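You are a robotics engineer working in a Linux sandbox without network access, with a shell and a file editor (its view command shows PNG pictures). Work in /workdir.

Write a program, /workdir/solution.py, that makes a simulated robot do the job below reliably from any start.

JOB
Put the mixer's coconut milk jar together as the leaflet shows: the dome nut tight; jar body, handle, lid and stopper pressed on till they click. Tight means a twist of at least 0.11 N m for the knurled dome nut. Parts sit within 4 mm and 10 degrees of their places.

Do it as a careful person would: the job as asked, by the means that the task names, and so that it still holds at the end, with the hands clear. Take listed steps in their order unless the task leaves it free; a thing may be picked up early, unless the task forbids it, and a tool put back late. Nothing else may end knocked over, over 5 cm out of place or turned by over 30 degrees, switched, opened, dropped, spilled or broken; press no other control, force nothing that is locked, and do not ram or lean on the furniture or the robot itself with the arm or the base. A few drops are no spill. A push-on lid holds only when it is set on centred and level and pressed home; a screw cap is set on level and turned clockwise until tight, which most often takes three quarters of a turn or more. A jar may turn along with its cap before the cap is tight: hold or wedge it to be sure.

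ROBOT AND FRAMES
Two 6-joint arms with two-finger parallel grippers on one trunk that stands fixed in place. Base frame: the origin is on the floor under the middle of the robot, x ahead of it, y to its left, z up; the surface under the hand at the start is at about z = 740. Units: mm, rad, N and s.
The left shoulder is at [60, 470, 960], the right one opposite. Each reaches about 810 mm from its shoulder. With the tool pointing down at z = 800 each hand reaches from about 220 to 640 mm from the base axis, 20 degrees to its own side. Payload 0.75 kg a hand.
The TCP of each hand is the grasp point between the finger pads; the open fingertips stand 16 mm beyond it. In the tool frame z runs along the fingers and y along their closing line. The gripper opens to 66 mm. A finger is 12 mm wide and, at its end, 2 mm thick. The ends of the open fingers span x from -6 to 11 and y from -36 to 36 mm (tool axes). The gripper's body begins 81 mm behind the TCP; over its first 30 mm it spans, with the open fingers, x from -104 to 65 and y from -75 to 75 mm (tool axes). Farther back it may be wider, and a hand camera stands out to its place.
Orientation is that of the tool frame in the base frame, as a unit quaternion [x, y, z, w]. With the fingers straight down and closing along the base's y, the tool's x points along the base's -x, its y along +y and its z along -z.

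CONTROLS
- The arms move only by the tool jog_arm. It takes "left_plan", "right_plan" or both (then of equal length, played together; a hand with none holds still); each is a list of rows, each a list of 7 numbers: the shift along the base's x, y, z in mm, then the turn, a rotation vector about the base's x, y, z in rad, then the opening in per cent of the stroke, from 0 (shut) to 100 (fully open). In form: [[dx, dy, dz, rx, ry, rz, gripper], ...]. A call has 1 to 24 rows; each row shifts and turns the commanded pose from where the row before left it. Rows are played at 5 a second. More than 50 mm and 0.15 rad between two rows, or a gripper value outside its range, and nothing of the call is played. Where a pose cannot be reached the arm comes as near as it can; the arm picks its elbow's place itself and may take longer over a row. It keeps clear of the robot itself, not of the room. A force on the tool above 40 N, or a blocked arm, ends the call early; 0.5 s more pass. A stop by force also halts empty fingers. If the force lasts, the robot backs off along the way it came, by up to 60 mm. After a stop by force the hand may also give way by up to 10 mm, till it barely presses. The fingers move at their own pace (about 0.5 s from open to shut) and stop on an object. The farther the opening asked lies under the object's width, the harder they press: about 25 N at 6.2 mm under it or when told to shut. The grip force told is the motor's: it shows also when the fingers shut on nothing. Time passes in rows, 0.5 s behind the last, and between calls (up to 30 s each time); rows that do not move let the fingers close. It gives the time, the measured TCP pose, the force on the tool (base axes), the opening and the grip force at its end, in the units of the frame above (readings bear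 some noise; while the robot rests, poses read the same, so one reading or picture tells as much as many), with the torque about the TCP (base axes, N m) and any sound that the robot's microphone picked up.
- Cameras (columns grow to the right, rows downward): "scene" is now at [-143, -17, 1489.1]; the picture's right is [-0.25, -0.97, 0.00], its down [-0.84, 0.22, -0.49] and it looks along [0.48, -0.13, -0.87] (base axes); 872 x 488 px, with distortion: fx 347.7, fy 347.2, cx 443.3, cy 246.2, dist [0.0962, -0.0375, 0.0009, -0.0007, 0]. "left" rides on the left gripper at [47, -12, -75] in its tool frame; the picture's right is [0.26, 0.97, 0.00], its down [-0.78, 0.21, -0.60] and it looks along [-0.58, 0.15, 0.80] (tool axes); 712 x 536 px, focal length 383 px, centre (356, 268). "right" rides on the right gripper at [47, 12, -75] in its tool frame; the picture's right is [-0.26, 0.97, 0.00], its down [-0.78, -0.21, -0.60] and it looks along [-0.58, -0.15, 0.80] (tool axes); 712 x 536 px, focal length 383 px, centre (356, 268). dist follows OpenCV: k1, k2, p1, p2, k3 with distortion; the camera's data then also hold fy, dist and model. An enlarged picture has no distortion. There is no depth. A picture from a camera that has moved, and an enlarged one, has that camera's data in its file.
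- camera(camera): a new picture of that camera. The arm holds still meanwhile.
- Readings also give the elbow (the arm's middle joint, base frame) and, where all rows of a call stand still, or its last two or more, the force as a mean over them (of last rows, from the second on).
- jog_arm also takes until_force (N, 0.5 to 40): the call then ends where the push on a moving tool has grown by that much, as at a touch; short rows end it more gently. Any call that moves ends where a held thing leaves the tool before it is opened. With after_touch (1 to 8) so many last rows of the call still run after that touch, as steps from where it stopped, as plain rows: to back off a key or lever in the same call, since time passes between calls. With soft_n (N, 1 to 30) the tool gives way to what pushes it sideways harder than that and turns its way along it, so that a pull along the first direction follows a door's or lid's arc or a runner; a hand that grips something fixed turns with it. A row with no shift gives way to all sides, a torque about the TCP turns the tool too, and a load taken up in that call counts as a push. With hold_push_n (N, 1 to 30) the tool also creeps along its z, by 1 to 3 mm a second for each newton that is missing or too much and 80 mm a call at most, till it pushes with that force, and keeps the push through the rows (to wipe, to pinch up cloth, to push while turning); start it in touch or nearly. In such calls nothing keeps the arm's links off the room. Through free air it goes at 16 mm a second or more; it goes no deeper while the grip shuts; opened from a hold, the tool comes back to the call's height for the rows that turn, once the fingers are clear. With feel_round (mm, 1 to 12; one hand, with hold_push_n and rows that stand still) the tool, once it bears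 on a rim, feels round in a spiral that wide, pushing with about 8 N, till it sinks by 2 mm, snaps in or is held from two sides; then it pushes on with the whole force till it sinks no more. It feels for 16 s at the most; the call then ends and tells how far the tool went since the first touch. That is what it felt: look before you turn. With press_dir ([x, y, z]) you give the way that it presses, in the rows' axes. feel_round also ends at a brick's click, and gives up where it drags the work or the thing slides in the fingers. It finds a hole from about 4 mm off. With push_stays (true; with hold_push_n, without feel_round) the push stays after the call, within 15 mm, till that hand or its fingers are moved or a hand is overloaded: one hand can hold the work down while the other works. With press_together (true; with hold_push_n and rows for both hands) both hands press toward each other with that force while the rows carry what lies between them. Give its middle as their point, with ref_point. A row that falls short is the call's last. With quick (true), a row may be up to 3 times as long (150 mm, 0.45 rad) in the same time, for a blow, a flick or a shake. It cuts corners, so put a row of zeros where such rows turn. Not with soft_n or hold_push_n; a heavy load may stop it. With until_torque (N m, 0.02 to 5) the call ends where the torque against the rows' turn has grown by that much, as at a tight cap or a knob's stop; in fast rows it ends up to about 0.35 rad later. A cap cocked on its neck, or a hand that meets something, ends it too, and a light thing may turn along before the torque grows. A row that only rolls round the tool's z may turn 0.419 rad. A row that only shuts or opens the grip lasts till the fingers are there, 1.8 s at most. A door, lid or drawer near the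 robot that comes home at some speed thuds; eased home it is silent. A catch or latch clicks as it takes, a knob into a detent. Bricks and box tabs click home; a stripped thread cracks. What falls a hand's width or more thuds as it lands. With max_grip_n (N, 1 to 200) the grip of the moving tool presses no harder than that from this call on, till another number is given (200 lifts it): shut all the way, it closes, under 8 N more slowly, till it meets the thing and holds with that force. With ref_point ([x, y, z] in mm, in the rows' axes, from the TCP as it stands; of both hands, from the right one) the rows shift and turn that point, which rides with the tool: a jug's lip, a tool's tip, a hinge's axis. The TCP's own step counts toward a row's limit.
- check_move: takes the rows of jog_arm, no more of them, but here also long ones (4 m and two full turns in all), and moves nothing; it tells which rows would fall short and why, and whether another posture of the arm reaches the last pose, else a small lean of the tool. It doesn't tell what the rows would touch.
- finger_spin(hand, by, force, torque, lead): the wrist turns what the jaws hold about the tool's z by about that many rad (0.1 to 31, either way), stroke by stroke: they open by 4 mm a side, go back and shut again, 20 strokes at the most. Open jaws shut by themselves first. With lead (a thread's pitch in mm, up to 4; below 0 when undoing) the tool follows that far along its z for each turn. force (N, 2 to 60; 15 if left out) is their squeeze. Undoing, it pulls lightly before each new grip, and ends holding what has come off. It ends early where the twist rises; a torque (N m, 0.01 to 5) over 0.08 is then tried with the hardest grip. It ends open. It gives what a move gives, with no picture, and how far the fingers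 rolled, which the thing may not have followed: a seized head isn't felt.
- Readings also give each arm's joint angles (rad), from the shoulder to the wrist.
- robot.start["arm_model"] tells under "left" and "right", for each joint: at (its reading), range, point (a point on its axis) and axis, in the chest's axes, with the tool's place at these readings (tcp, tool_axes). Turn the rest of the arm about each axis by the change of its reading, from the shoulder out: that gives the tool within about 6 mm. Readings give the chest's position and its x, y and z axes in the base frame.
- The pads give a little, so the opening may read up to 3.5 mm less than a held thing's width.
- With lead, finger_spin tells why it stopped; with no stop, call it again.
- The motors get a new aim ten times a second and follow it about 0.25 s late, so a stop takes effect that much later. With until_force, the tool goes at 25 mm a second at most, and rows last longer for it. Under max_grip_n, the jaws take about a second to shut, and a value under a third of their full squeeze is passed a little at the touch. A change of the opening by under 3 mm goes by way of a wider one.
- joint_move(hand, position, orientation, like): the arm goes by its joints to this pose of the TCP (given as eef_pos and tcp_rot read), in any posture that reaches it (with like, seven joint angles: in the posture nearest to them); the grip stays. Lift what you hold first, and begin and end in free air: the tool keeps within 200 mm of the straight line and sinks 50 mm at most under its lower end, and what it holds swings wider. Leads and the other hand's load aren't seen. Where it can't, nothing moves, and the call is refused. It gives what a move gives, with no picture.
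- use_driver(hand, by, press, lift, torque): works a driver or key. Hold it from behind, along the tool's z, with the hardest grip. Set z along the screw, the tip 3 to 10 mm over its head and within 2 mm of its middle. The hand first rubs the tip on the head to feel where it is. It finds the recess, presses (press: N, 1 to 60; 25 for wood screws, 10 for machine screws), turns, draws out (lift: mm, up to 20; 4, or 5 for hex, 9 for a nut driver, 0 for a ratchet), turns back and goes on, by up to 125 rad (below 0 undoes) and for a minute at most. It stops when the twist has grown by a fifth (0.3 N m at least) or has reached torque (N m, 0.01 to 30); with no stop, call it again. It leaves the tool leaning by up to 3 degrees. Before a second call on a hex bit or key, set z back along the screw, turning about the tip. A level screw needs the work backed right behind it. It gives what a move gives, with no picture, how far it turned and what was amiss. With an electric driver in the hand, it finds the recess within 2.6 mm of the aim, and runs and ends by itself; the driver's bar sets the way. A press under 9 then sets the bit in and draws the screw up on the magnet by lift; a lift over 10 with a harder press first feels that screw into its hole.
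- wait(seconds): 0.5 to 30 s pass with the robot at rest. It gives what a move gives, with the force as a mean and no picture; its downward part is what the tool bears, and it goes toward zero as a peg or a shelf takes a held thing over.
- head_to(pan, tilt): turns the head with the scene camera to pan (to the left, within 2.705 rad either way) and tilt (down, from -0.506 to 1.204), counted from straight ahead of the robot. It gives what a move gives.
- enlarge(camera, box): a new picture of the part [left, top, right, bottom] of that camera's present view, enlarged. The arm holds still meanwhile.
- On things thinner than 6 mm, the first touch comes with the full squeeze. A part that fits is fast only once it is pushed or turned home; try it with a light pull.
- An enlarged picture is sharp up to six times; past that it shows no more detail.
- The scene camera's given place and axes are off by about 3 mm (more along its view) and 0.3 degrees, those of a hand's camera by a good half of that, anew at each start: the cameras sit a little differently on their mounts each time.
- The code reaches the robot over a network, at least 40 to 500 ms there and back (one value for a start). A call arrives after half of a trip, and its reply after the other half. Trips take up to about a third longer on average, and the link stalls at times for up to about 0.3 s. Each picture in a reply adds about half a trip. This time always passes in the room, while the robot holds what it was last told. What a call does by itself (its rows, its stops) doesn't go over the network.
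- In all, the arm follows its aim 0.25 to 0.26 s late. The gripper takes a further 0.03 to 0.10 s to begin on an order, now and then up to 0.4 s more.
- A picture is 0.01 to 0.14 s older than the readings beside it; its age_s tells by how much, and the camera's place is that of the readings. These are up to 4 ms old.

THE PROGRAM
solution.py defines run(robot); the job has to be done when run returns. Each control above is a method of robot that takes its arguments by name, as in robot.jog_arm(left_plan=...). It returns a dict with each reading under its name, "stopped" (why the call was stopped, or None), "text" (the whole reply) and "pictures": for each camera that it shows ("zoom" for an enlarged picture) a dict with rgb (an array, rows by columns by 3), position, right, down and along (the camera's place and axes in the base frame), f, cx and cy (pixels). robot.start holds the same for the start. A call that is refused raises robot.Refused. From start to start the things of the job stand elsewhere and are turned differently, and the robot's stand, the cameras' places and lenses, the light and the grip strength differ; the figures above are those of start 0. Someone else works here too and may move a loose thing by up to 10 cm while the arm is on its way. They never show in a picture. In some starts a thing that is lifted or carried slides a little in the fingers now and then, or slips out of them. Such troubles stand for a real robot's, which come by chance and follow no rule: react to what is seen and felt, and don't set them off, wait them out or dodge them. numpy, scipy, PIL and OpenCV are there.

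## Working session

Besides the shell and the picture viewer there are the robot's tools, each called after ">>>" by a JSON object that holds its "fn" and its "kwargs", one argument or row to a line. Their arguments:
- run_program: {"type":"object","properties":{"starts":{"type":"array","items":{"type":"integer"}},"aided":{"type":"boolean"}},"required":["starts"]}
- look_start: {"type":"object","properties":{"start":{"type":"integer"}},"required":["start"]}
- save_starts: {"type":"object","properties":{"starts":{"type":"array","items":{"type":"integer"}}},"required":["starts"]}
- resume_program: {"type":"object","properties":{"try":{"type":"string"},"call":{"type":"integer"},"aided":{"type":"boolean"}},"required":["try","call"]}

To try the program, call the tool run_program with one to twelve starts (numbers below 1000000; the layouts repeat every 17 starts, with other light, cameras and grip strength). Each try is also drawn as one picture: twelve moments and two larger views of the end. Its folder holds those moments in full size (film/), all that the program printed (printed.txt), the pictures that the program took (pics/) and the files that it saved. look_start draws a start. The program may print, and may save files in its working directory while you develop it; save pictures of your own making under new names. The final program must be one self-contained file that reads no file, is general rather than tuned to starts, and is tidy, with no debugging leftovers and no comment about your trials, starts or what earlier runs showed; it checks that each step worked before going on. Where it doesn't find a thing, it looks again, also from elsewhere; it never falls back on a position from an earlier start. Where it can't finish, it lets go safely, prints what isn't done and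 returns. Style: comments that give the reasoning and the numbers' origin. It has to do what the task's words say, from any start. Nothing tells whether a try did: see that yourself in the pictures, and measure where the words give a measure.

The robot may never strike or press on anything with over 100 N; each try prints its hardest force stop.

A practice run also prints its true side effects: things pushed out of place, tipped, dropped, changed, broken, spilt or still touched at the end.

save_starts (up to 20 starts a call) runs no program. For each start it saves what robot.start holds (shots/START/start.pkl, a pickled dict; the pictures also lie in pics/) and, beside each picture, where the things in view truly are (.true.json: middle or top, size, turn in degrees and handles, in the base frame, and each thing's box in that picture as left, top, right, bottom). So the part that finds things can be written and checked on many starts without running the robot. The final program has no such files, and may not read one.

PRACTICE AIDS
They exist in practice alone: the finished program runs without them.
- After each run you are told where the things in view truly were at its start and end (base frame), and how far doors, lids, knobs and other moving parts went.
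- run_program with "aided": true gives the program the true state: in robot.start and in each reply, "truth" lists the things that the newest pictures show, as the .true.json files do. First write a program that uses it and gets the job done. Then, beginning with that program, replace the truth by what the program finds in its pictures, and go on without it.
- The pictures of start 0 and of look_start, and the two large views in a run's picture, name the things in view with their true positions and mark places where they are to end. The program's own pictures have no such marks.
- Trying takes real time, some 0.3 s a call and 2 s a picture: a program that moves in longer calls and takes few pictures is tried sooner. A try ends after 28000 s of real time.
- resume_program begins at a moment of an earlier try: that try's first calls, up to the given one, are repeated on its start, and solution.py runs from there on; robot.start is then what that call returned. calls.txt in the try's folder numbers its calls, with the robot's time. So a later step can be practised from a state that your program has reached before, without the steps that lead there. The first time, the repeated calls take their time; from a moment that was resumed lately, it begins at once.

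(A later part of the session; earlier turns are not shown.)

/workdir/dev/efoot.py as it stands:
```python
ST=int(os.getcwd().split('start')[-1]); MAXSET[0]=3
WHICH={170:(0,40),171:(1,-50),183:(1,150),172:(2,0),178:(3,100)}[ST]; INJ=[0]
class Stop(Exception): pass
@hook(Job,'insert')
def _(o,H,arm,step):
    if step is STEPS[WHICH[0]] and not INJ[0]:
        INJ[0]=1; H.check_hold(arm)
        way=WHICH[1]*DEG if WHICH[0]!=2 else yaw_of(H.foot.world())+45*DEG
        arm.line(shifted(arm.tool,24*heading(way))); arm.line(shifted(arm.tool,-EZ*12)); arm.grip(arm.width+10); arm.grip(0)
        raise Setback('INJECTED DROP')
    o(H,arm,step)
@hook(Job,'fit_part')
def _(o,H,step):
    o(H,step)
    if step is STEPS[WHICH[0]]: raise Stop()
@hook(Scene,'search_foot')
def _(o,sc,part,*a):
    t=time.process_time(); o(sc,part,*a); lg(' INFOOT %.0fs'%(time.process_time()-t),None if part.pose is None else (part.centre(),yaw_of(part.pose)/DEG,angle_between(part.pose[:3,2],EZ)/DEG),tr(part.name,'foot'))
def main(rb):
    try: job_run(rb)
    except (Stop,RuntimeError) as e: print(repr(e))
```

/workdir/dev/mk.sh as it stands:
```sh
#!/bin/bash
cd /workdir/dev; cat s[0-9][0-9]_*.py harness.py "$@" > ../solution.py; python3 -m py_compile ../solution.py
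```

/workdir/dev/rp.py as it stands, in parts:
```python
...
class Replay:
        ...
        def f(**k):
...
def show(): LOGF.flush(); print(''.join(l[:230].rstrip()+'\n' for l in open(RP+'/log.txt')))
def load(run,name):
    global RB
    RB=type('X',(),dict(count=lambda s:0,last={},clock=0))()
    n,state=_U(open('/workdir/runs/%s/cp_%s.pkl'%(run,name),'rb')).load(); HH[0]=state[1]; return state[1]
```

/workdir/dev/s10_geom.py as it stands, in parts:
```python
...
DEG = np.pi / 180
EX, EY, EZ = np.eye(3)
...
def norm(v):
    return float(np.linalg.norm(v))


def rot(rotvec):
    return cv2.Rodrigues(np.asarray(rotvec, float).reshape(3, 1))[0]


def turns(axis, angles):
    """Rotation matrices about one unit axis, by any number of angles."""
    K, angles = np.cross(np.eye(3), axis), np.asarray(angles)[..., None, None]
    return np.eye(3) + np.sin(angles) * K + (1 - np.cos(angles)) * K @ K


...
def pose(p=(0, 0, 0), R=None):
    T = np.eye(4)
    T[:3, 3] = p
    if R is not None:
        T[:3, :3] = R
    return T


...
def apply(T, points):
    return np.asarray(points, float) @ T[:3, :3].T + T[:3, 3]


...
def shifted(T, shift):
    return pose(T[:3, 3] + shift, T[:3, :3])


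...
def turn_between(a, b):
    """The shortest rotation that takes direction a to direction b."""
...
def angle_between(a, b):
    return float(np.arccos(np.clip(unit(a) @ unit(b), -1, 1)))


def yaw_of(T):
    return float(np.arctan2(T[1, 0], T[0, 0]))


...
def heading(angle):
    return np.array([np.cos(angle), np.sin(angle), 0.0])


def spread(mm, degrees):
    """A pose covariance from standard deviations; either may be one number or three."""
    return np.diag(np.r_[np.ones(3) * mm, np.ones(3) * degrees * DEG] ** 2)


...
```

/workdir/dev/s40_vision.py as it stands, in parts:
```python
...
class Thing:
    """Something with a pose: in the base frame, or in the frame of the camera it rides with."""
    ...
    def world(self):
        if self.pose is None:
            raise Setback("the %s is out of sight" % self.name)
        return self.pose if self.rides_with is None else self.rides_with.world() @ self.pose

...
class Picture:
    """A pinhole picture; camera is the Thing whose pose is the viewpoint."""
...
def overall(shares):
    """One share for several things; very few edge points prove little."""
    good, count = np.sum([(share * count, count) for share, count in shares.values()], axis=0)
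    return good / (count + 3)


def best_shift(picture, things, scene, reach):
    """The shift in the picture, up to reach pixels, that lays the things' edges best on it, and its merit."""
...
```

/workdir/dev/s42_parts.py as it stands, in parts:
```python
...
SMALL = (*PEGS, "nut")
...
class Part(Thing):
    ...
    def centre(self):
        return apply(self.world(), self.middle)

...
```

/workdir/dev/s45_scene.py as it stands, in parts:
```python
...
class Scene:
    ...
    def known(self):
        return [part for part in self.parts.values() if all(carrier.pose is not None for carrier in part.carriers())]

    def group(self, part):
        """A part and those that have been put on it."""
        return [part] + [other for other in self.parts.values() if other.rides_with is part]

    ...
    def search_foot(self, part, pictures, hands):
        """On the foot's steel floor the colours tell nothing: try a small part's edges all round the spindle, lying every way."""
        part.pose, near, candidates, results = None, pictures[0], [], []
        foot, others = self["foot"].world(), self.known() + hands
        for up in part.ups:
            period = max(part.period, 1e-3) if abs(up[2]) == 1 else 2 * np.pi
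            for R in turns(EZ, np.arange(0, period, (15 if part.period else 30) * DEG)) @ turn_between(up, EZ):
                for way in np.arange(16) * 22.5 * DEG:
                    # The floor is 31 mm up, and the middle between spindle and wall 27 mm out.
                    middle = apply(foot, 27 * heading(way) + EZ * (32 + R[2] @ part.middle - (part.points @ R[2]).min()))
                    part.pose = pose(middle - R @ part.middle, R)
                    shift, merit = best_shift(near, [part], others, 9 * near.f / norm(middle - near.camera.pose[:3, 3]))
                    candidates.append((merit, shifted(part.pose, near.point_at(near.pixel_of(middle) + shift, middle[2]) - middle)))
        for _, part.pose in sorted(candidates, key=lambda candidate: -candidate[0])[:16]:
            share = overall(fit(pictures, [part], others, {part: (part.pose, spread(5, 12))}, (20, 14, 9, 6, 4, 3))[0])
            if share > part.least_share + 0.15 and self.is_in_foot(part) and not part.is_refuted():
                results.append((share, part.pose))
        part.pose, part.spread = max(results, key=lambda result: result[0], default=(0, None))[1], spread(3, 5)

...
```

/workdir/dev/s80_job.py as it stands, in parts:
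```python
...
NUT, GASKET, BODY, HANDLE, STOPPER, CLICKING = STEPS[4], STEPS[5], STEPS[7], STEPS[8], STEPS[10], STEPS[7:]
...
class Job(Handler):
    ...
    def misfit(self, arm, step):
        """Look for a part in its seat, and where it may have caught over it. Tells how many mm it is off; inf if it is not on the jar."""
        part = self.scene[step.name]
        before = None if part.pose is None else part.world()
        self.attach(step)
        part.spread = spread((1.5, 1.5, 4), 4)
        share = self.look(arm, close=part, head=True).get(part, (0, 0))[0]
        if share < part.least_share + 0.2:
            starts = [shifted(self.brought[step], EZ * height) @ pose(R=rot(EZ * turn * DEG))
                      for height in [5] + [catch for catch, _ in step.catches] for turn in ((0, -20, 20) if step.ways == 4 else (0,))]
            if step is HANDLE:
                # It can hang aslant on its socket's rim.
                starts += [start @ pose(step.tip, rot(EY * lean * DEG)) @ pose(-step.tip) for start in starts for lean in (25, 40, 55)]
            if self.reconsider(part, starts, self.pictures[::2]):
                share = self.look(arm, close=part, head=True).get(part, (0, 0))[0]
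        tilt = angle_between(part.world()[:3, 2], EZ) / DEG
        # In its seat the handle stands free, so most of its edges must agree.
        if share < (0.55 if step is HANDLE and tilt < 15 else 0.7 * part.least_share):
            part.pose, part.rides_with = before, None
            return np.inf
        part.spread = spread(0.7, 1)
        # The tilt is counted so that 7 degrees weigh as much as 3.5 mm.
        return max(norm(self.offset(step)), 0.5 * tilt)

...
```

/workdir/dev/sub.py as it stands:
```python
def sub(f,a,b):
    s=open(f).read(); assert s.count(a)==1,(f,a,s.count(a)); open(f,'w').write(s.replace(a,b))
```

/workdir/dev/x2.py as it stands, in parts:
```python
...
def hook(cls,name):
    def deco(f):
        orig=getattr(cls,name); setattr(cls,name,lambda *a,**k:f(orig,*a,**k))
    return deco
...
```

View /tmp/m.png

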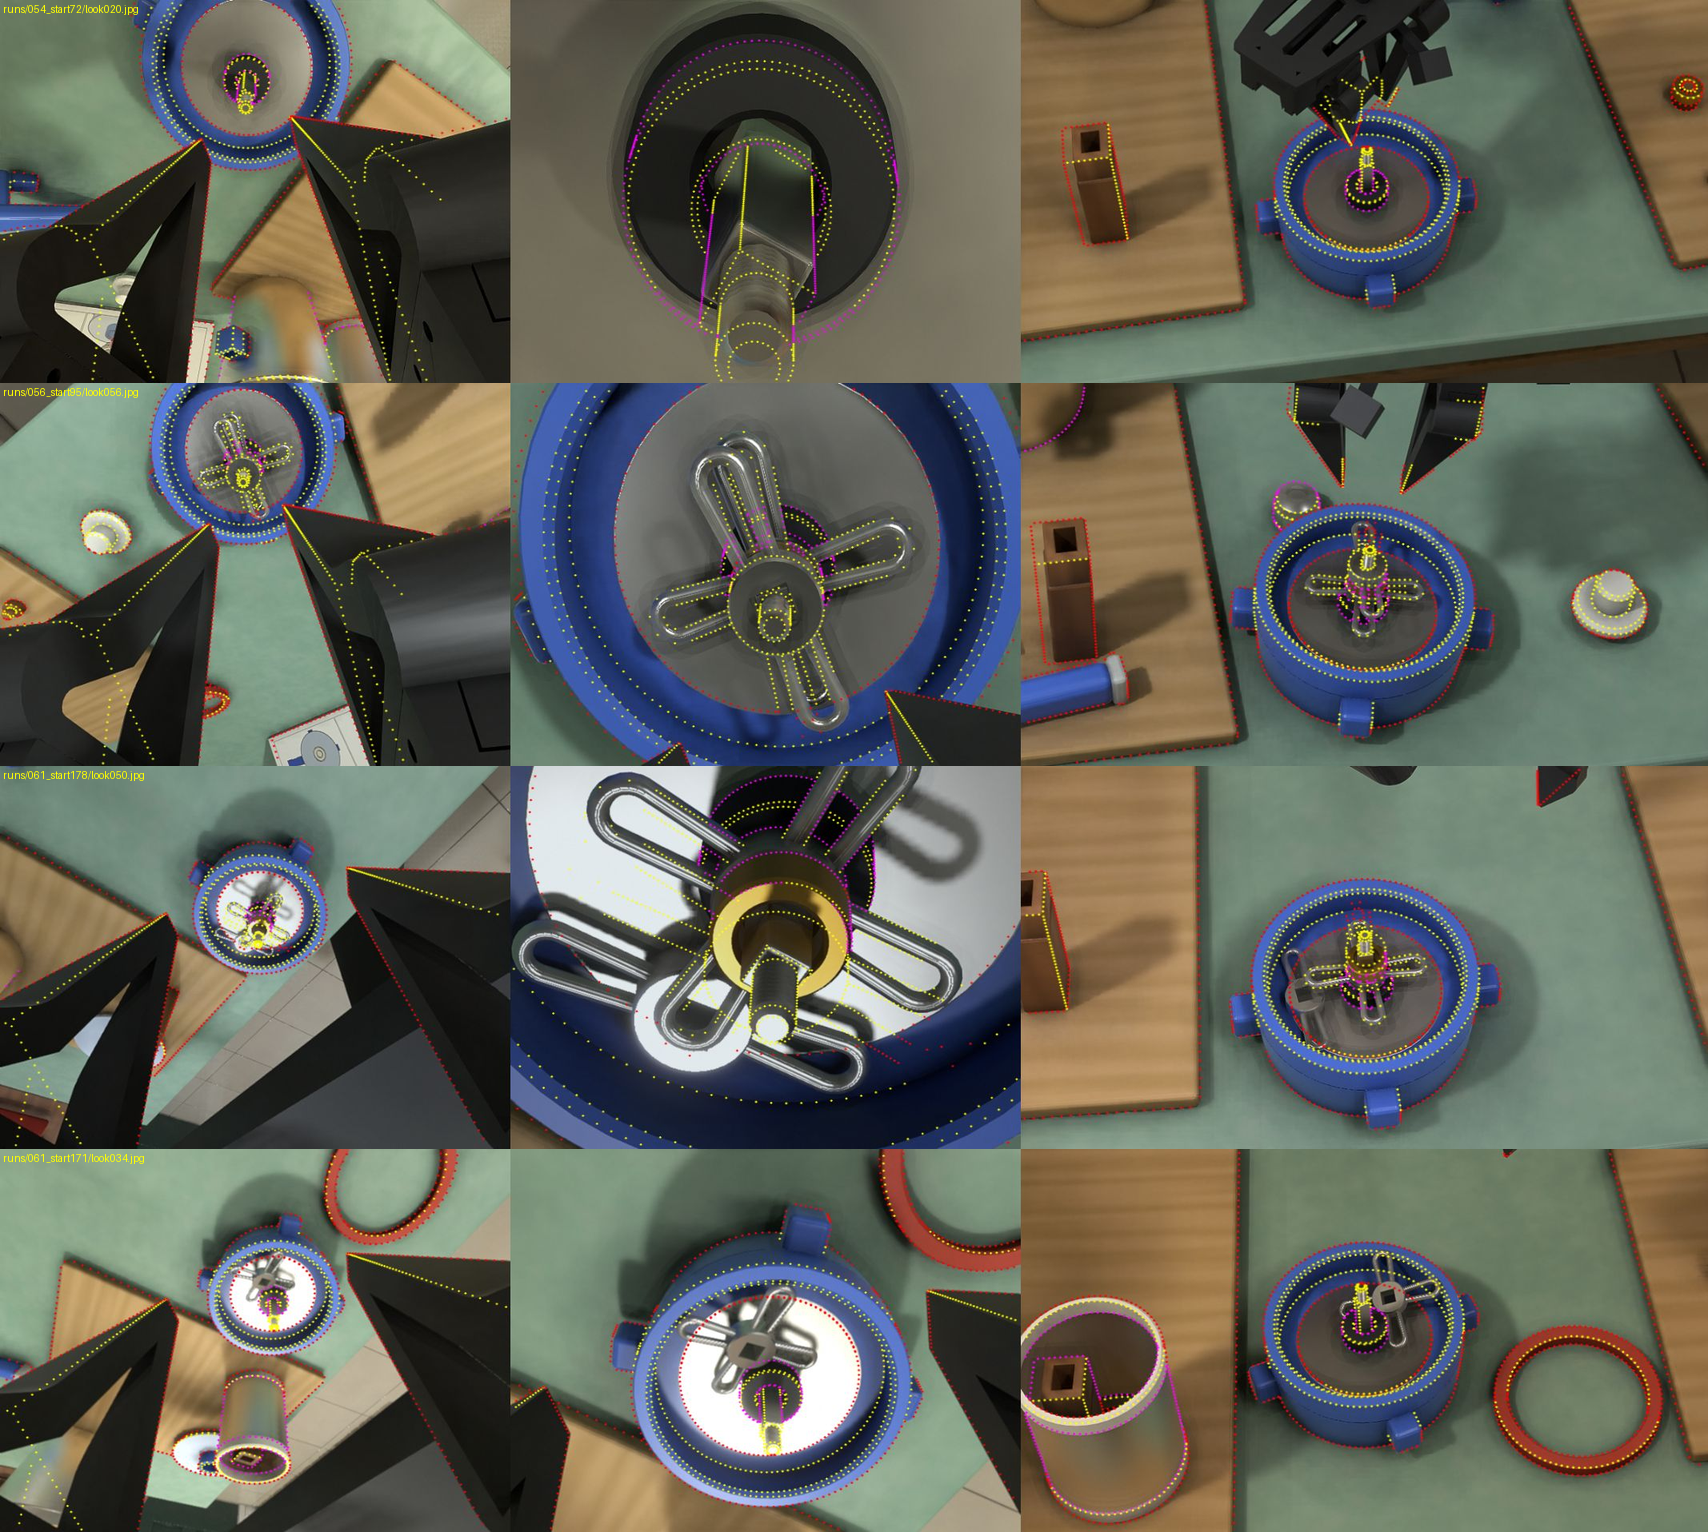

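```bash
cd /workdir/dev; cat > /tmp/e.py <<'E'
from sub import sub
sub('s80_job.py','''        # In its seat the handle stands free, so most of its edges must agree.
        if share < (0.55 if step is HANDLE and tilt < 15 else 0.7 * part.least_share):''','''        # In its seat the handle stands free, so most of its edges must agree. On the crowded
        # spindle, up to a third of the edges of a missing part meet those of its neighbours.
        least = part.least_share + 0.08 if step.name in SMALL else 0.7 * part.least_share
        if share < (0.55 if step is HANDLE and tilt < 15 else least):''')
sub('s45_scene.py','''            for R in turns(EZ, np.arange(0, period, (15 if part.period else 30) * DEG)) @ turn_between(up, EZ):
                for way in np.arange(16) * 22.5 * DEG:
                    # The floor is 31 mm up, and the middle between spindle and wall 27 mm out.
                    middle = apply(foot, 27 * heading(way) + EZ * (32 + R[2] @ part.middle - (part.points @ R[2]).min()))
''','''            for flat in turns(EZ, np.arange(0, period, (15 if part.period else 30) * DEG)) @ turn_between(up, EZ):
                for out, lean in ((heading(k * 22.5 * DEG), lean) for k in range(16) for lean in leans):
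                    R = rot(np.cross(out, EZ) * lean * DEG) @ flat
                    # The floor is 31 mm up, and the middle between spindle and wall 27 mm out.
                    middle = foot[:3, 3] + 27 * out + EZ * (32 + R[2] @ part.middle - (part.points @ R[2]).min())
''')
sub('s45_scene.py','''        foot, others = self["foot"].world(), self.known() + hands
        for up in part.ups:
            period''','''        foot, others = self["foot"].world(), self.known() + hands
        # A beater may lie aslant, with its outer loops on the wall.
        leans = (0, 22) if "beater" in part.name else (0,)
        for up in part.ups:
            period''')
E
PYTHONPATH=. python3 /tmp/e.py; cat rp.py; cat harness.py; ls ../runs/061_start171 | grep -v look
```

```text
# offline replay: exec this, then H=resume('042_start19','nut'); H.fit_part(...) etc. Output goes to /tmp/rp
import glob,os,sys,shutil
RP=os.environ.get('RP','/tmp/rp'); shutil.rmtree(RP,ignore_errors=True); os.makedirs(RP); os.chdir(RP)
exec(''.join(open(f).read() for f in sorted(glob.glob('/workdir/dev/s[0-9][0-9]_*.py'))+['/workdir/dev/harness.py','/workdir/dev/x2.py']))
class Ended(Exception): pass
class Replay:
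    class Refused(Exception): pass
    def __init__(s,run):
        d='/workdir/runs/%s/'%run; s.L=pickle.load(open(d+'log.pkl','rb')); P=[p for p in sorted(glob.glob(d+'pics/*.png'),key=lambda p:int(os.path.basename(p).split('_')[0])) if '/000_' not in p]
        I=[i for i,(n,k,r) in enumerate(s.L) if i and r['pictures']]; s.pic=dict(zip(I[::-1],P[::-1])); s.i=0; s.d=d
        s.start=s.L[0][2]
        for c,p in s.start['pictures'].items():
            if os.path.exists(d+'pics/000_%s.png'%c): p['rgb']=cv2.imread(d+'pics/000_%s.png'%c)[:,:,::-1].copy()
    def __getattr__(s,n):
        def f(**k):
            # moves may differ in number; pictures must come in order
            j=s.i+1
            if n in('camera','enlarge'):
                while j<len(s.L) and s.L[j][0] not in('camera','enlarge'):
                    j+=1
                    for a in HH[0].arms: a.take_readings(s.L[j-1][2])
                if j>=len(s.L) or s.L[j][0]!=n or s.L[j][1]['camera']!=k['camera']: raise Ended('%d: %s %s'%(j,n,k))
            elif j>=len(s.L): raise Ended('end')
            elif s.L[j][0]!=n: return dict(s.L[s.i][2],heard=None)
            s.i=j; r=dict(s.L[j][2])
            if j in s.pic: r['pictures']={c:dict(p,rgb=cv2.imread(s.pic[j])[:,:,::-1].copy()) for c,p in r['pictures'].items()}
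            return r
        return f
def resume(run,name,base=0):
    global RB
    R=Replay(run); RB=Log(R); RB.count=lambda: R.i+base
    n,state=_U(open(R.d+'cp_%s.pkl'%name,'rb')).load(); R.i=n-base; RB.last=R.L[R.i][2]; H=HH[0]=state[1]
    for p in H.scene.parts.values():
        fresh=Part(p.name)
        for k,v in vars(fresh).items():
            if k not in('pose','rides_with','spread'): setattr(p,k,v)
    for a in H.arms:
        if not hasattr(a,'forearm'): a.forearm=Arm(H.link,a.name).forearm; a.update()
    for o,f in ((H.scene,Scene()),):
        for k,v in vars(f).items(): vars(o).setdefault(k,v)
    vars(H).setdefault('sought',set()); vars(H).setdefault('silent_pushes',0)
    if not np.isfinite(H.scene.ends[0]): H.scene.ends=(-672,440)
    return H
def checkpoint(*a): pass
def show(): LOGF.flush(); print(''.join(l[:230].rstrip()+'\n' for l in open(RP+'/log.txt')))
def load(run,name):
    global RB
    RB=type('X',(),dict(count=lambda s:0,last={},clock=0))()
    n,state=_U(open('/workdir/runs/%s/cp_%s.pkl'%(run,name),'rb')).load(); HH[0]=state[1]; return state[1]

# ======================= development harness =======================
import pickle, time, os, traceback, sys, json, glob
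np.set_printoptions(precision=2,suppress=True,linewidth=200)
exec(open('/workdir/dev/dbg.py').read())
class Log:
    def __init__(s,robot,base=0):
        s.r=robot; s.start=robot.start; s.Refused=robot.Refused; s.log=[('start',{},s.strip(robot.start))]; s.base=base; s.last=robot.start; s.clock=0
    def strip(s,d):
        d=dict(d); d['pictures']={c:{k:v for k,v in p.items() if k!='rgb'} for c,p in d.get('pictures',{}).items()}; return d
    def __getattr__(s,n):
        def f(**k):
            r=getattr(s.r,n)(**k); s.log.append((n,k,s.strip(r))); s.last=r; s.clock=r.get('clock',s.clock)
            return r
        return f
    def count(s): return s.base+len(s.log)-1
    def save(s): pickle.dump(s.log,open('log.pkl','wb'))
def ori(yaw=0,lean=0,side=0):
    return rot(EZ*yaw*DEG)@rot(-EY*lean*DEG)@rot(EX*side*DEG)@np.diag([-1.,1,-1])
class _P(pickle.Pickler):
    def persistent_id(s,o):
        if isinstance(o,Log): return 'robot'
        if isinstance(o,Picture): return 'none'
        if isinstance(o,type) and globals().get(o.__name__) is o: return 'class:'+o.__name__
        if isinstance(o,Step): return 'step:%d'%STEPS.index(o)
        if isinstance(o,(Lathe,Hull)): return _solid_ids.get(id(o))
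class _U(pickle.Unpickler):
    def persistent_load(s,i):
        if i=='robot': return RB
        if i=='none': return None
        if i.startswith('step:'): return STEPS[int(i[5:])]
        if i.startswith('class:'): return globals()[i[6:]]
        _,n,k=i.split(':'); return (SHAPES[n] if n in SHAPES else FINGERS[int(n)])[int(k)]
_solid_ids={id(o):'solid:%s:%d'%(n,k) for D in (SHAPES,FINGERS) for n,l in D.items() for k,o in enumerate(l)}
def checkpoint(name,state):
    _P(open("cp_%s.pkl"%name,"wb")).dump((RB.count(),state)); lg('[cp %s call %d]'%(name,RB.count()))
def restore(run_,name):
    n,state=_U(open('/workdir/runs/%s/cp_%s.pkl'%(run_,name),'rb')).load(); RB.base=n
    for a in state[0].arms:
        if not hasattr(a,'forearm'): a.forearm=Arm(state[0],a.name).forearm
        a.take_readings(RB.start)
    if not hasattr(state[0],'catches'): state[0].catches=[1]*getattr(state[0],'snaps',0)
    return state
job_run=run
def run(robot):
    global RB
    RB=Log(robot)
    try: main(RB)
    except Exception as e: lg(traceback.format_exc()); print('EXC',repr(e)[:200])
    finally: RB.save()
calls.txt
cp_bush.pkl
cp_four.pkl
cp_in_bush.pkl
film
film.png
log.pkl
log.txt
pics
printed.txt
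solution.py
```

```bash
cd /workdir/dev; cat > /tmp/tf.py <<'E'
import os; os.environ['OMP_NUM_THREADS']='1'
import sys
exec(open('/workdir/dev/rp.py').read())
run_,name,first=sys.argv[1],sys.argv[2],int(sys.argv[3])
R=Replay(run_)
def pic(j):
    (c,p),=R.L[j][2]['pictures'].items(); return c,dict(p,rgb=cv2.imread(R.pic[j])[:,:,::-1].copy())
H=load(run_,'four'); sc=H.scene
js=[j for j in range(first-2,first+1)]
print([(j,R.L[j][0],R.L[j][1].get('camera')) for j in js])
import inspect as I
print(I.signature(Thing.__init__))
P=[]
for j in js:
    c,d=pic(j); cam=Thing([]) if False else type('C',(),{})()
    import copy; cam=copy.copy(H.arms[0].camera); cam.pose=pose(np.array(d['position'],float),np.c_[d['right'],d['down'],d['along']]); P.append(Picture(d,cam))
t=R.L[first][2]['truth']; t=t['things'] if isinstance(t,dict) else t
T={x['name']:x for x in t}; f=T['jar foot']; sc['foot'].pose=pose(np.array([*f['centre'][:2],740.]),rot(EZ*f['yaw']*DEG))
part=sc[name]; part.pose=None
for p in P:
    g=sc.group(sc['foot']); m=sc['foot'].centre(); s=p.f/norm(m-p.camera.pose[:3,3])
    sh,_=best_shift(p,g,sc.known(),25*s); p.camera.pose=shifted(p.camera.pose,-p.camera.pose[:3,:2]@sh/s)
    print(overall(fit([p],g,sc.known(),{p.camera:(p.camera.pose,spread(10,4))},(20,14,9,6,4,3))[0]))
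ofit=fit
def fit(*a,**k):
    r=ofit(*a,**k); print('  %.2f'%overall(r[0]),part.centre().round(),round(yaw_of(part.pose)/DEG),round(angle_between(part.pose[:3,2],EZ)/DEG)); return r
RB.last=R.L[first][2]
sc.search_foot(part,P[1:],[]); show()
E
(RP=/tmp/rp1 python3 /tmp/tf.py 061_start171 "four-armed beater" 145 > /tmp/o1 2>&1 &  RP=/tmp/rp2 python3 /tmp/tf.py 061_start183 "four-armed beater" 108 > /tmp/o2 2>&1; wait); cat /tmp/o1 /tmp/o2
```

```text
[(143, 'camera', 'right'), (144, 'enlarge', 'right'), (145, 'enlarge', 'scene')]
(self, name, solids, at=None, rides_with=None)
0.7170457500899021
0.6054375343220527
0.7388885111893211
  0.75 [390. -44. 780.] 4 18
  0.72 [390. -44. 781.] 3 20
  0.38 [390. -49. 784.] 17 23
  0.41 [391. -45. 785.] 76 20
  0.75 [390. -44. 780.] 4 19
  0.49 [388. -48. 780.] 14 17
  0.37 [394. -44. 781.] 78 18
  0.56 [394. -44. 776.] 2 6
  0.42 [395. -46. 783.] 15 22
  0.44 [389. -43. 784.] 79 25
  0.36 [391. -44. 782.] 63 22
  0.48 [391. -42. 776.] 15 2
  0.35 [388. -47. 776.] 4 7
  0.47 [389. -43. 777.] 19 4
  0.44 [395. -37. 775.] 2 3
  0.30 [385. -52. 783.] 23 19

[(106, 'camera', 'right'), (107, 'enlarge', 'right'), (108, 'enlarge', 'scene')]
(self, name, solids, at=None, rides_with=None)
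0.7598879877199289
0.5735313159095244
0.7545980130304912
  0.65 [ 349. -122.  778.] 35 4
  0.57 [ 348. -121.  776.] 34 6
  0.83 [ 350. -127.  785.] 40 10
  0.32 [ 347. -117.  776.] 46 4
  0.59 [ 349. -128.  783.] 36 16
  0.46 [ 349. -131.  783.] 31 15
  0.34 [ 348. -116.  775.] 45 7
  0.81 [ 350. -126.  784.] 38 7
  0.66 [ 349. -129.  786.] 36 13
  0.43 [ 344. -128.  781.] 46 23
  0.29 [ 346. -128.  775.] 15 5
  0.30 [ 348. -127.  776.] 47 2
  0.29 [ 343. -122.  776.] 16 1
  0.25 [ 357. -115.  775.] 46 2
  0.32 [ 349. -129.  784.] 63 24
  0.27 [ 353. -116.  775.] 60 2
```

```bash
cd /workdir/dev; sed -i 's/170:(0,40)/170:(4,0)/; s/if WHICH\[0\]!=2 else/if WHICH[0] not in (2,4) else/' efoot.py; cat >> efoot.py <<'E'
import subprocess
def wall(): return float(subprocess.check_output(['date','+%s']))
try: T0=wall()
except Exception: wall=time.time; T0=wall()
@hook(Handler,'look')
def _(o,*a,**k):
    if wall()-T0>14*60: raise Stop('wall')
    return o(*a,**k)
@hook(Job,'tighten')
def _(o,H,arm): raise Stop('at tighten')
E
./mk.sh x2.py efoot.py
```

```text
(no output)
```

>>> {"fn": "run_program", "kwargs": {
  "starts": [170,171,172,178],
  "aided": true
}}

```text
start 170: the program ran to its end; ended at 251 s after 261 calls; force stops 0; side effects: none; picture: runs/062_start170/film.png
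truly, at the start (base frame, mm): jar foot middle [456.0, -72.0, 779.0], turned -103.0 degrees; black seal bush middle [328.0, -251.0, 763.0], turned -86.0 degrees; four-armed beater middle [337.0, -380.0, 763.0], turned -86.0 degrees; brass spacer middle [393.0, -246.0, 763.0], turned -86.0 degrees; two-armed beater middle [417.0, -375.0, 763.0], turned -86.0 degrees; red gasket middle [503.0, -368.0, 756.0], turned -108.0 degrees; filter sleeve middle [534.0, 298.0, 801.0], turned 103.0 degrees; knurled dome nut middle [282.0, -247.0, 762.0], turned -24.0 degrees; jar body middle [520.0, 152.0, 804.0], turned -97.0 degrees; jar handle middle [355.0, -30.0, 755.0], turned -164.0 degrees; milk jar lid middle [392.0, 292.0, 767.0], turned -97.0 degrees; white stopper middle [473.0, -250.0, 768.0], turned -171.0 degrees; jar parts board middle [458.0, 216.0, 788.0], turned -97.0 degrees; beater parts board middle [433.0, -319.0, 753.0], turned -86.0 degrees
truly, at the end (base frame, mm): jar foot middle [399.0, -122.0, 779.0], turned 165.0 degrees; black seal bush middle [398.0, -122.0, 778.0], turned -69.0 degrees; four-armed beater middle [399.0, -122.0, 787.0], turned -107.0 degrees; brass spacer middle [399.0, -122.0, 795.0], turned -115.0 degrees; two-armed beater middle [398.0, -122.0, 803.0], turned -110.0 degrees; red gasket middle [503.0, -368.0, 756.0], turned -108.0 degrees; filter sleeve middle [534.0, 298.0, 801.0], turned 103.0 degrees; knurled dome nut middle [393.0, -88.0, 783.0], turned 31.0 degrees; jar body middle [520.0, 152.0, 804.0], turned -97.0 degrees; jar handle middle [355.0, -30.0, 755.0], turned -164.0 degrees; milk jar lid middle [392.0, 292.0, 767.0], turned -97.0 degrees; white stopper middle [473.0, -251.0, 768.0], turned -171.0 degrees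; beater parts board middle [433.0, -319.0, 753.0], turned -86.0 degrees; jar parts board middle [458.0, 216.0, 788.0], turned -97.0 degrees; red tape gun middle [572.0, 618.0, 769.0], turned 0.0 degrees; jar leaflet middle [782.0, -4.0, 873.0], turned -101.0 degrees
bush four spac two- INJECTED DROP
Stop('wall')

start 171: the program ran to its end; ended at 254 s after 195 calls; force stops 0; side effects: none; picture: runs/062_start171/film.png
truly, at the start (base frame, mm): jar foot middle [476.0, -47.0, 779.0], turned -91.0 degrees; black seal bush middle [338.0, -240.0, 763.0], turned -90.0 degrees; four-armed beater middle [338.0, -370.0, 763.0], turned -90.0 degrees; brass spacer middle [403.0, -240.0, 763.0], turned -90.0 degrees; two-armed beater middle [418.0, -370.0, 763.0], turned -90.0 degrees; red gasket middle [335.0, -142.0, 744.0], turned 79.0 degrees; filter sleeve middle [323.0, 110.0, 801.0], turned -59.0 degrees; knurled dome nut middle [582.0, -81.0, 750.0], turned 82.0 degrees; jar body middle [506.0, 353.0, 799.0], turned -157.0 degrees; jar handle middle [629.0, 197.0, 751.0], turned 90.0 degrees; milk jar lid middle [320.0, 266.0, 767.0], turned 178.0 degrees; white stopper middle [479.0, -481.0, 755.0], turned 144.0 degrees; jar parts board middle [411.0, 179.0, 788.0], turned -93.0 degrees; beater parts board middle [438.0, -315.0, 753.0], turned -90.0 degrees
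truly, at the end (base frame, mm): jar foot middle [374.0, -24.0, 779.0], turned -164.0 degrees; black seal bush middle [374.0, -23.0, 778.0], turned 28.0 degrees; four-armed beater middle [375.0, -24.0, 787.0], turned 106.0 degrees; brass spacer middle [403.0, -240.0, 763.0], turned -90.0 degrees; two-armed beater middle [418.0, -370.0, 763.0], turned -90.0 degrees; red gasket middle [335.0, -142.0, 744.0], turned 79.0 degrees; filter sleeve middle [323.0, 110.0, 801.0], turned -59.0 degrees; jar body middle [506.0, 353.0, 799.0], turned -157.0 degrees; jar handle middle [629.0, 197.0, 751.0], turned 90.0 degrees; milk jar lid middle [320.0, 266.0, 767.0], turned 178.0 degrees; white stopper middle [479.0, -481.0, 755.0], turned 144.0 degrees; jar parts board middle [411.0, 179.0, 788.0], turned -93.0 degrees; beater parts board middle [438.0, -315.0, 753.0], turned -90.0 degrees; jar leaflet middle [764.0, -73.0, 873.0], turned -87.0 degrees; red tape gun middle [572.0, 618.0, 769.0], turned 0.0 degrees
bush INJECTED DROP
four Stop()

start 172: the program ran to its end; ended at 267 s after 240 calls; force stops 0; side effects: mj foot is still touched; mj foot does not stay where it was left; mj spacer does not stay where it was left; mj beater low does not stay where it was left; mj bush does not stay where it was left; picture: runs/062_start172/film.png
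truly, at the start (base frame, mm): jar foot middle [361.0, -80.0, 779.0], turned -106.0 degrees; black seal bush middle [309.0, -264.0, 763.0], turned -88.0 degrees; four-armed beater middle [314.0, -394.0, 763.0], turned -88.0 degrees; brass spacer middle [374.0, -262.0, 763.0], turned -88.0 degrees; two-armed beater middle [394.0, -391.0, 763.0], turned -88.0 degrees; red gasket middle [537.0, -416.0, 756.0], turned 146.0 degrees; filter sleeve middle [500.0, 348.0, 795.0], turned 135.0 degrees; knurled dome nut middle [470.0, -154.0, 752.0], turned -4.0 degrees; jar body middle [555.0, 110.0, 804.0], turned 116.0 degrees; jar handle middle [487.0, -2.0, 755.0], turned -22.0 degrees; milk jar lid middle [361.0, 208.0, 767.0], turned 98.0 degrees; white stopper middle [624.0, -102.0, 756.0], turned 77.0 degrees; jar parts board middle [438.0, 180.0, 788.0], turned -90.0 degrees; beater parts board middle [412.0, -335.0, 753.0], turned -88.0 degrees
truly, at the end (base frame, mm): jar foot middle [374.0, -142.0, 806.0], turned -14.0 degrees; black seal bush middle [375.0, -143.0, 806.0], turned -14.0 degrees; four-armed beater middle [375.0, -142.0, 814.0], turned -14.0 degrees; brass spacer middle [355.0, -154.0, 802.0], turned 68.0 degrees; two-armed beater middle [394.0, -391.0, 763.0], turned -88.0 degrees; red gasket middle [537.0, -416.0, 756.0], turned 146.0 degrees; filter sleeve middle [500.0, 348.0, 795.0], turned 135.0 degrees; jar body middle [555.0, 110.0, 804.0], turned 116.0 degrees; jar handle middle [487.0, -2.0, 755.0], turned -22.0 degrees; milk jar lid middle [361.0, 208.0, 767.0], turned 98.0 degrees; white stopper middle [624.0, -102.0, 756.0], turned 77.0 degrees; beater parts board middle [412.0, -335.0, 753.0], turned -88.0 degrees; jar parts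 board middle [438.0, 180.0, 788.0], turned -90.0 degrees; red tape gun middle [571.0, 619.0, 769.0], turned 0.0 degrees; jar leaflet middle [777.0, 37.0, 873.0], turned -87.0 degrees
bush four INJECTED DROP
the spacer is not where it was
Stop('wall')

start 178: the program ran to its end; ended at 266 s after 263 calls; force stops 0; side effects: none; picture: runs/062_start178/film.png
truly, at the start (base frame, mm): jar foot middle [372.0, -122.0, 779.0], turned 171.0 degrees; black seal bush middle [321.0, -266.0, 763.0], turned -89.0 degrees; four-armed beater middle [324.0, -396.0, 763.0], turned -89.0 degrees; brass spacer middle [386.0, -265.0, 763.0], turned -89.0 degrees; two-armed beater middle [404.0, -395.0, 763.0], turned -89.0 degrees; red gasket middle [564.0, -288.0, 756.0], turned 166.0 degrees; filter sleeve middle [590.0, 282.0, 796.0], turned -92.0 degrees; knurled dome nut middle [550.0, -171.0, 750.0], turned -98.0 degrees; jar body middle [563.0, 150.0, 804.0], turned -16.0 degrees; jar handle middle [575.0, -65.0, 751.0], turned -76.0 degrees; milk jar lid middle [371.0, 224.0, 767.0], turned -93.0 degrees; white stopper middle [363.0, -489.0, 756.0], turned 54.0 degrees; beater parts board middle [423.0, -339.0, 753.0], turned -89.0 degrees; jar parts board middle [443.0, 155.0, 788.0], turned -93.0 degrees; jar leaflet middle [778.0, -64.0, 873.0], turned -92.0 degrees
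truly, at the end (base frame, mm): jar foot middle [323.0, -55.0, 779.0], turned -179.0 degrees; black seal bush middle [323.0, -56.0, 778.0], turned -88.0 degrees; four-armed beater middle [323.0, -55.0, 787.0], turned -95.0 degrees; brass spacer middle [323.0, -55.0, 795.0], turned -73.0 degrees; two-armed beater middle [306.0, -27.0, 780.0], turned -148.0 degrees; red gasket middle [564.0, -288.0, 756.0], turned 166.0 degrees; filter sleeve middle [590.0, 282.0, 796.0], turned -92.0 degrees; knurled dome nut middle [550.0, -171.0, 750.0], turned -98.0 degrees; jar body middle [563.0, 150.0, 804.0], turned -16.0 degrees; jar handle middle [575.0, -65.0, 751.0], turned -76.0 degrees; milk jar lid middle [371.0, 224.0, 767.0], turned -93.0 degrees; white stopper middle [363.0, -489.0, 756.0], turned 54.0 degrees; jar parts board middle [443.0, 155.0, 788.0], turned -93.0 degrees; beater parts board middle [423.0, -339.0, 753.0], turned -89.0 degrees; red tape gun middle [572.0, 618.0, 769.0], turned 0.0 degrees; jar leaflet middle [778.0, -64.0, 873.0], turned -92.0 degrees
the foot is not where it was
bush four spac INJECTED DROP
the two-armed beater is not where it was
Stop('wall')
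```

```bash
cd /workdir; for s in 170 171 172 178; do echo "### $s"; awk '/SETBACK/{p=1} p' runs/062_start$s/log.txt | grep -v "^  L\|SURVEY\|RECOVER" | cut -c1-230 | head -24; done; dev/fin.sh
```

```text
### 170
SETBACK #245 INJECTED DROP @ ['fit_part', 'put_on']
===== nut #252 t237
 INSPECT L66 #257 3s foot [ 397. -121.  779.] y75 t0 -> [ 397. -121.  779.] y75 t0  TRUE r foot [399, -122, 779] y165.0 t0
 MISFIT inf
END t251 calls 261 cpu 66 mem 288 catches []
### 171
SETBACK #112 INJECTED DROP @ ['fit_part', 'put_on']
===== four-armed beater #121 t161
 INSPECT L30 #126 1s foot [383. -25. 779.] y16 t0 -> [383. -26. 779.] y16 t0  TRUE r foot [374, -24, 779] y-164.0 t0
 MISFIT inf
 INSPECT L33 #134 1s foot [383. -25. 779.] y16 t0 -> [383. -25. 779.] y16 t0  TRUE r foot [374, -24, 779] y-164.0 t0
 INFOOT 4s (array([396.23, -36.97, 774.07]), 11.848850735067828, 4.722557337980502)  TRUE r foot [374, -24, 779] y-164.0 t0 | beater [389, -39, 783] y-84.0 t29
 INSPECT L36 #142 1s four-armed beater [396. -37. 774.] y11 t5 -> [396. -36. 775.] y12 t5  TRUE beater [389, -39, 783] y-84.0 t29
 PLAN four-armed beater 0.2s cost 11.9 (r 2 5>0 [383. -24.])
  RECONSIDER four-armed beater 5.8mm 13.1d
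 TOOK w27.6 q [0.88 0.79 1.06 0.08 1.3  1.4 ] inhand [ 0.1 -0.3 -5.1 -0.7 18.  -0.4] [398. -38. 842.] y13 t22  TRUE beater [389, -36, 847] y-82.0 t23
 INSERT q [ 0.84  0.85  0.98  0.31  1.4  -1.92]
[cp in_four call 158]
 MISFIT 0.3
 DONE  TRUE r foot [374, -24, 779] y-164.0 t0 | beater [375, -24, 787] y106.0 t0
END t253 calls 195 cpu 62 mem 292 catches []
### 172
SETBACK #166 INJECTED DROP @ ['fit_part', 'put_on']
===== spacer #175 t184
 INSPECT L44 #180 2s foot [326. -37. 779.] y90 t0 -> [326. -37. 779.] y0 t0  TRUE r foot [326, -35, 779] y-89.0 t0
 MISFIT inf
 INSPECT L47 #188 0s spacer [ 369. -261.  762.] y-88 t0 -> NONE  TRUE spacer [309, -20, 774] y-7.0 t0
SETBACK #188 the spacer is not where it was @ ['fit_part', 'put_on', 'fetch', 'inspect']
===== spacer #195 t206
 INSPECT L50 #200 2s foot [326. -36. 779.] y1 t0 -> [326. -37. 779.] y90 t0  TRUE r foot [326, -35, 779] y-89.0 t0
 MISFIT inf
 INSPECT L53 #208 2s foot [326. -36. 779.] y91 t0 -> [326. -36. 779.] y1 t0  TRUE r foot [326, -35, 779] y-89.0 t0
 INFOOT 2s (array([308.79, -21.44, 774.9 ]), 0.024254068538947456, 4.50769701730761)  TRUE r foot [326, -35, 779] y-89.0 t0 | spacer [309, -20, 774] y-7.0 t0
 INSPECT L56 #216 0s spacer [310. -21. 775.] y0 t4 -> [310. -21. 774.] y-0 t3  TRUE spacer [309, -20, 774] y-7.0 t0
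 PLAN spacer 3.8s cost inf 
 INSPECT L58 #221 2s foot [327. -36. 779.] y0 t0 -> [326. -36. 779.] y1 t0  TRUE r foot [326, -35, 779] y-89.0 t0
 PLAN foot 1.7s cost 7.3 (r 93 0>0 [ 375. -144.])
 TOOK w6.6 q [ 1.03  0.89  0.88 -0.04  1.39  1.45] inhand [ 1.8  0.7  0.5 -0.4 -0.7  1.5] [325. -35. 829.] y-2 t1  TRUE r foot [324, -35, 830] y-91.0 t0
END t267 calls 240 cpu 73 mem 290 catches []
### 178
SETBACK #22 the foot is not where it was @ ['site_foot', 'fetch', 'take', 'expect']
 INSPECT L8 #34 1s foot [ 444. -109.  779.] y-7 t0 -> [ 444. -109.  779.] y83 t0  TRUE r foot [444, -104, 779] y173.0 t0
 PLAN foot 1.9s cost 7.0 (r 93 0>0 [327. -60.])
 TOOK w5.9 q [ 0.84  0.79  1.19  0.02  1.19 -0.05] inhand [ 1.5  0.2 -2.4 -0.2  0.1  2.8] [ 444. -110.  803.] y80 t1  TRUE r foot [443, -104, 803] y171.0 t0
 INSPECT L15 #59 1s foot [326. -59. 779.] y91 t0 -> [326. -59. 779.] y91 t0  TRUE r foot [325, -53, 779] y-179.0 t0
===== bush #59 t76
[cp bush call 59]
 PLAN bush 2.7s cost 8.4 (r 717 0>0 [326. -59.])
 TOOK w23.9 q [ 0.64  0.29  2.15  0.03  0.71 -0.1 ] inhand [-0.5 -0.2 -3.  -0.1  0.4 -0.1] [ 322. -270.  790.] y-166 t0  TRUE l bush [322, -266, 791] y-89.0 t0
 INSERT q [0.98 0.62 1.38 0.02 1.16 0.22]
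[cp in_bush call 71]
 MISFIT 0.7
 DONE  TRUE r foot [324, -54, 779] y-179.0 t0 | l bush [323, -55, 778] y-88.0 t0
===== four-armed beater #96 t108
[cp four call 96]
 PLAN four-armed beater 0.3s cost 8.5 (r 13 10>10 [325. -60.])
 TOOK w25.8 q [ 0.32  0.25  2.24 -0.09  0.83 -0.36] inhand [ 0.2  0.1 -1.4 -0.2  1.4 -0.3] [ 325. -399.  790.] y-89 t1  TRUE beater [326, -395, 791] y-89.0 t2
 INSERT q [0.98 0.73 1.18 0.06 1.41 0.21]
[cp in_four call 111]
 MISFIT 0.5
 DONE  TRUE r foot [324, -54, 779] y-179.0 t0 | beater [324, -54, 787] y-89.0 t0
===== spacer #145 t145
[cp spac call 145]
 PLAN spacer 3.4s cost 8.1 (r 612 0>0 [325. -60.])
unused [('run', 2589), ('__getitem__', 820), ('_', 448)]
undefined {'refusal', 'setback'}
lines 2602 longest 145
```

```bash
cd /workdir; awk '/INJECTED/{p=1} p' runs/062_start178/log.txt | grep -v "^  L\|SURVEY\|RECOVER" | cut -c1-230 | head -24; grep -h -B1 "MISFIT [0-9]" runs/06[12]_start*/log.txt | grep -o "| [a-z-]* [0-9.]*/[0-9]* [0-9.]*mm [0-9.]*d off" | awk '{print $2,$3}' | tr '\n' ';'; mkdir -p dev/old/v3; cp solution.py dev/old/v3/; grep -c "harness\|INJECT" solution.py; tail -22 solution.py; grep -n "def fetch" -A52 dev/s70_work.py
```

```text
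SETBACK #206 INJECTED DROP @ ['fit_part', 'put_on']
===== two-armed beater #215 t204
 INSPECT L57 #220 2s foot [325. -60. 779.] y90 t0 -> [324. -60. 779.] y90 t0  TRUE r foot [323, -55, 779] y-179.0 t0
 MISFIT inf
 INSPECT L60 #229 1s two-armed beater [375. 274. 756.] y165 t0 -> NONE  TRUE beater [306, -27, 780] y-148.0 t90
SETBACK #229 the two-armed beater is not where it was @ ['fit_part', 'put_on', 'fetch', 'inspect']
===== two-armed beater #236 t228
 INSPECT L63 #241 2s foot [324. -60. 779.] y90 t0 -> [324. -60. 779.] y91 t0  TRUE r foot [323, -55, 779] y-179.0 t0
 MISFIT inf
 INSPECT L66 #249 2s foot [325. -59. 779.] y91 t0 -> [325. -60. 779.] y91 t0  TRUE r foot [323, -55, 779] y-179.0 t0
 INFOOT 5s (array([305.37, -27.69, 772.53]), 28.121552037804186, 11.58645850882934)  TRUE r foot [323, -55, 779] y-179.0 t0 | beater [306, -27, 780] y-148.0 t90
 INSPECT L69 #257 1s two-armed beater [305. -29. 772.] y28 t12 -> [309. -27. 771.] y29 t11  TRUE beater [306, -27, 780] y-148.0 t90
 PLAN two-armed beater 0.6s cost inf 
 INSPECT L71 #262 2s foot [325. -60. 779.] y90 t0 -> [326. -60. 779.] y1 t0  TRUE r foot [323, -55, 779] y-179.0 t0
 PLAN foot 1.8s cost 7.0 (r 93 0>0 [ 363. -156.])
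END t266 calls 263 cpu 82 mem 286 catches []
bush 0.65/246;bush 0.65/240;bush 0.70/248;four-a 0.69/203;spacer 0.31/125;spacer 0.31/125;bush 0.68/246;four-a 0.62/205;spacer 0.96/187;two-ar 0.32/151;two-ar 0.33/148;bush 0.62/251;four-a 0.79/191;bush 0.68/248;four-a 0.76/196;spacer 0.93/188;two-ar 0.78/134;bush 0.69/242;four-a 0.75/193;bush 0.66/247;four-a 0.68/202;bush 0.69/246;four-a 0.63/208;spacer 0.91/189;0

    def withdraw(self):
        """Set down whatever a hand still holds, and take both hands away."""
        self.empty_hands()
        for arm in self.arms:
            self.park(arm)


def run(robot):
    job = Job(robot)
    for stage in (job.work, lambda: job.attempt(job.withdraw)):
        try:
            stage()
        except Setback as setback:
            print("Giving up:", setback)
    missing = [step.name for step in STEPS if step not in job.done]
    if missing:
        print("Not done: these parts are not fitted:", ", ".join(missing))
    elif sum(job.link.catches) < len(CLICKING):
        print("Not done: a catch has come loose and does not take again.")
    else:
        print("The jar is put together.")
355:    def fetch(self, part, goals, goal_costs=0.0, fitting=True, seen=False):
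356-        """Get a part in hand and over one of the goals, setting it down for a new grip where need be; gives the last Move."""
357-        for _ in range(7):
358-            # From afar an empty peg can pass for its part, so only the first try trusts the peg.
359-            if not (seen or self.holding() or self.scene.is_pegged(part) and part not in self.sought):
360-                self.inspect(part)
361-            self.sought.add(part)
362-            moves = Planner(self.scene, self.arms, part).plan(goals(), goal_costs, fitting)[0]
363-            if not moves and (seen or self.holding()):
364-                raise Setback("no hand has a way to bring the %s to its place" % part.name)
365-            if not moves:
366-                self.rake(part)
367-            seen = False
368-            for move in moves:
369-                if move.arm.hold is None:
370-                    self.take(move)
371-                self.carry(move)
372-                if move.final:
373-                    return move
374-                if not move.in_air:
375-                    self.set_down(move)
376-                    break
377-        raise Setback("the %s will not lie so that a hand can take it" % part.name)
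378-
379-    def recover(self):
380-        """After a setback: get the hands clear, then see anew what lies where."""
381-        for arm in self.arms:
382-            if arm.hold is not None and arm.width < SHUT:
383-                arm.hold.part.pose = arm.hold.part.rides_with = arm.hold = None
384-            if arm.hold is not None:
385-                part = arm.hold.part
386-                rise = Room(self.scene, self.scene.group(part)).rise_to_clear(part.cloud()) + 15
387-                if rise > 5:
388-                    arm.line(shifted(arm.tool, EZ * rise), pace=10)
389-                try:
390-                    self.check_hold(arm)
391-                except Setback:
392-                    self.shed(arm)
393-            elif min(Room(self.scene).clearance(arm.tool, hand_shape(arm.width))) < 18:
394-                if arm.opening < arm.width - 1:
395-                    arm.grip(min(arm.width + 12, STROKE))
396-                self.back_off(arm)
397-        self.survey()
```

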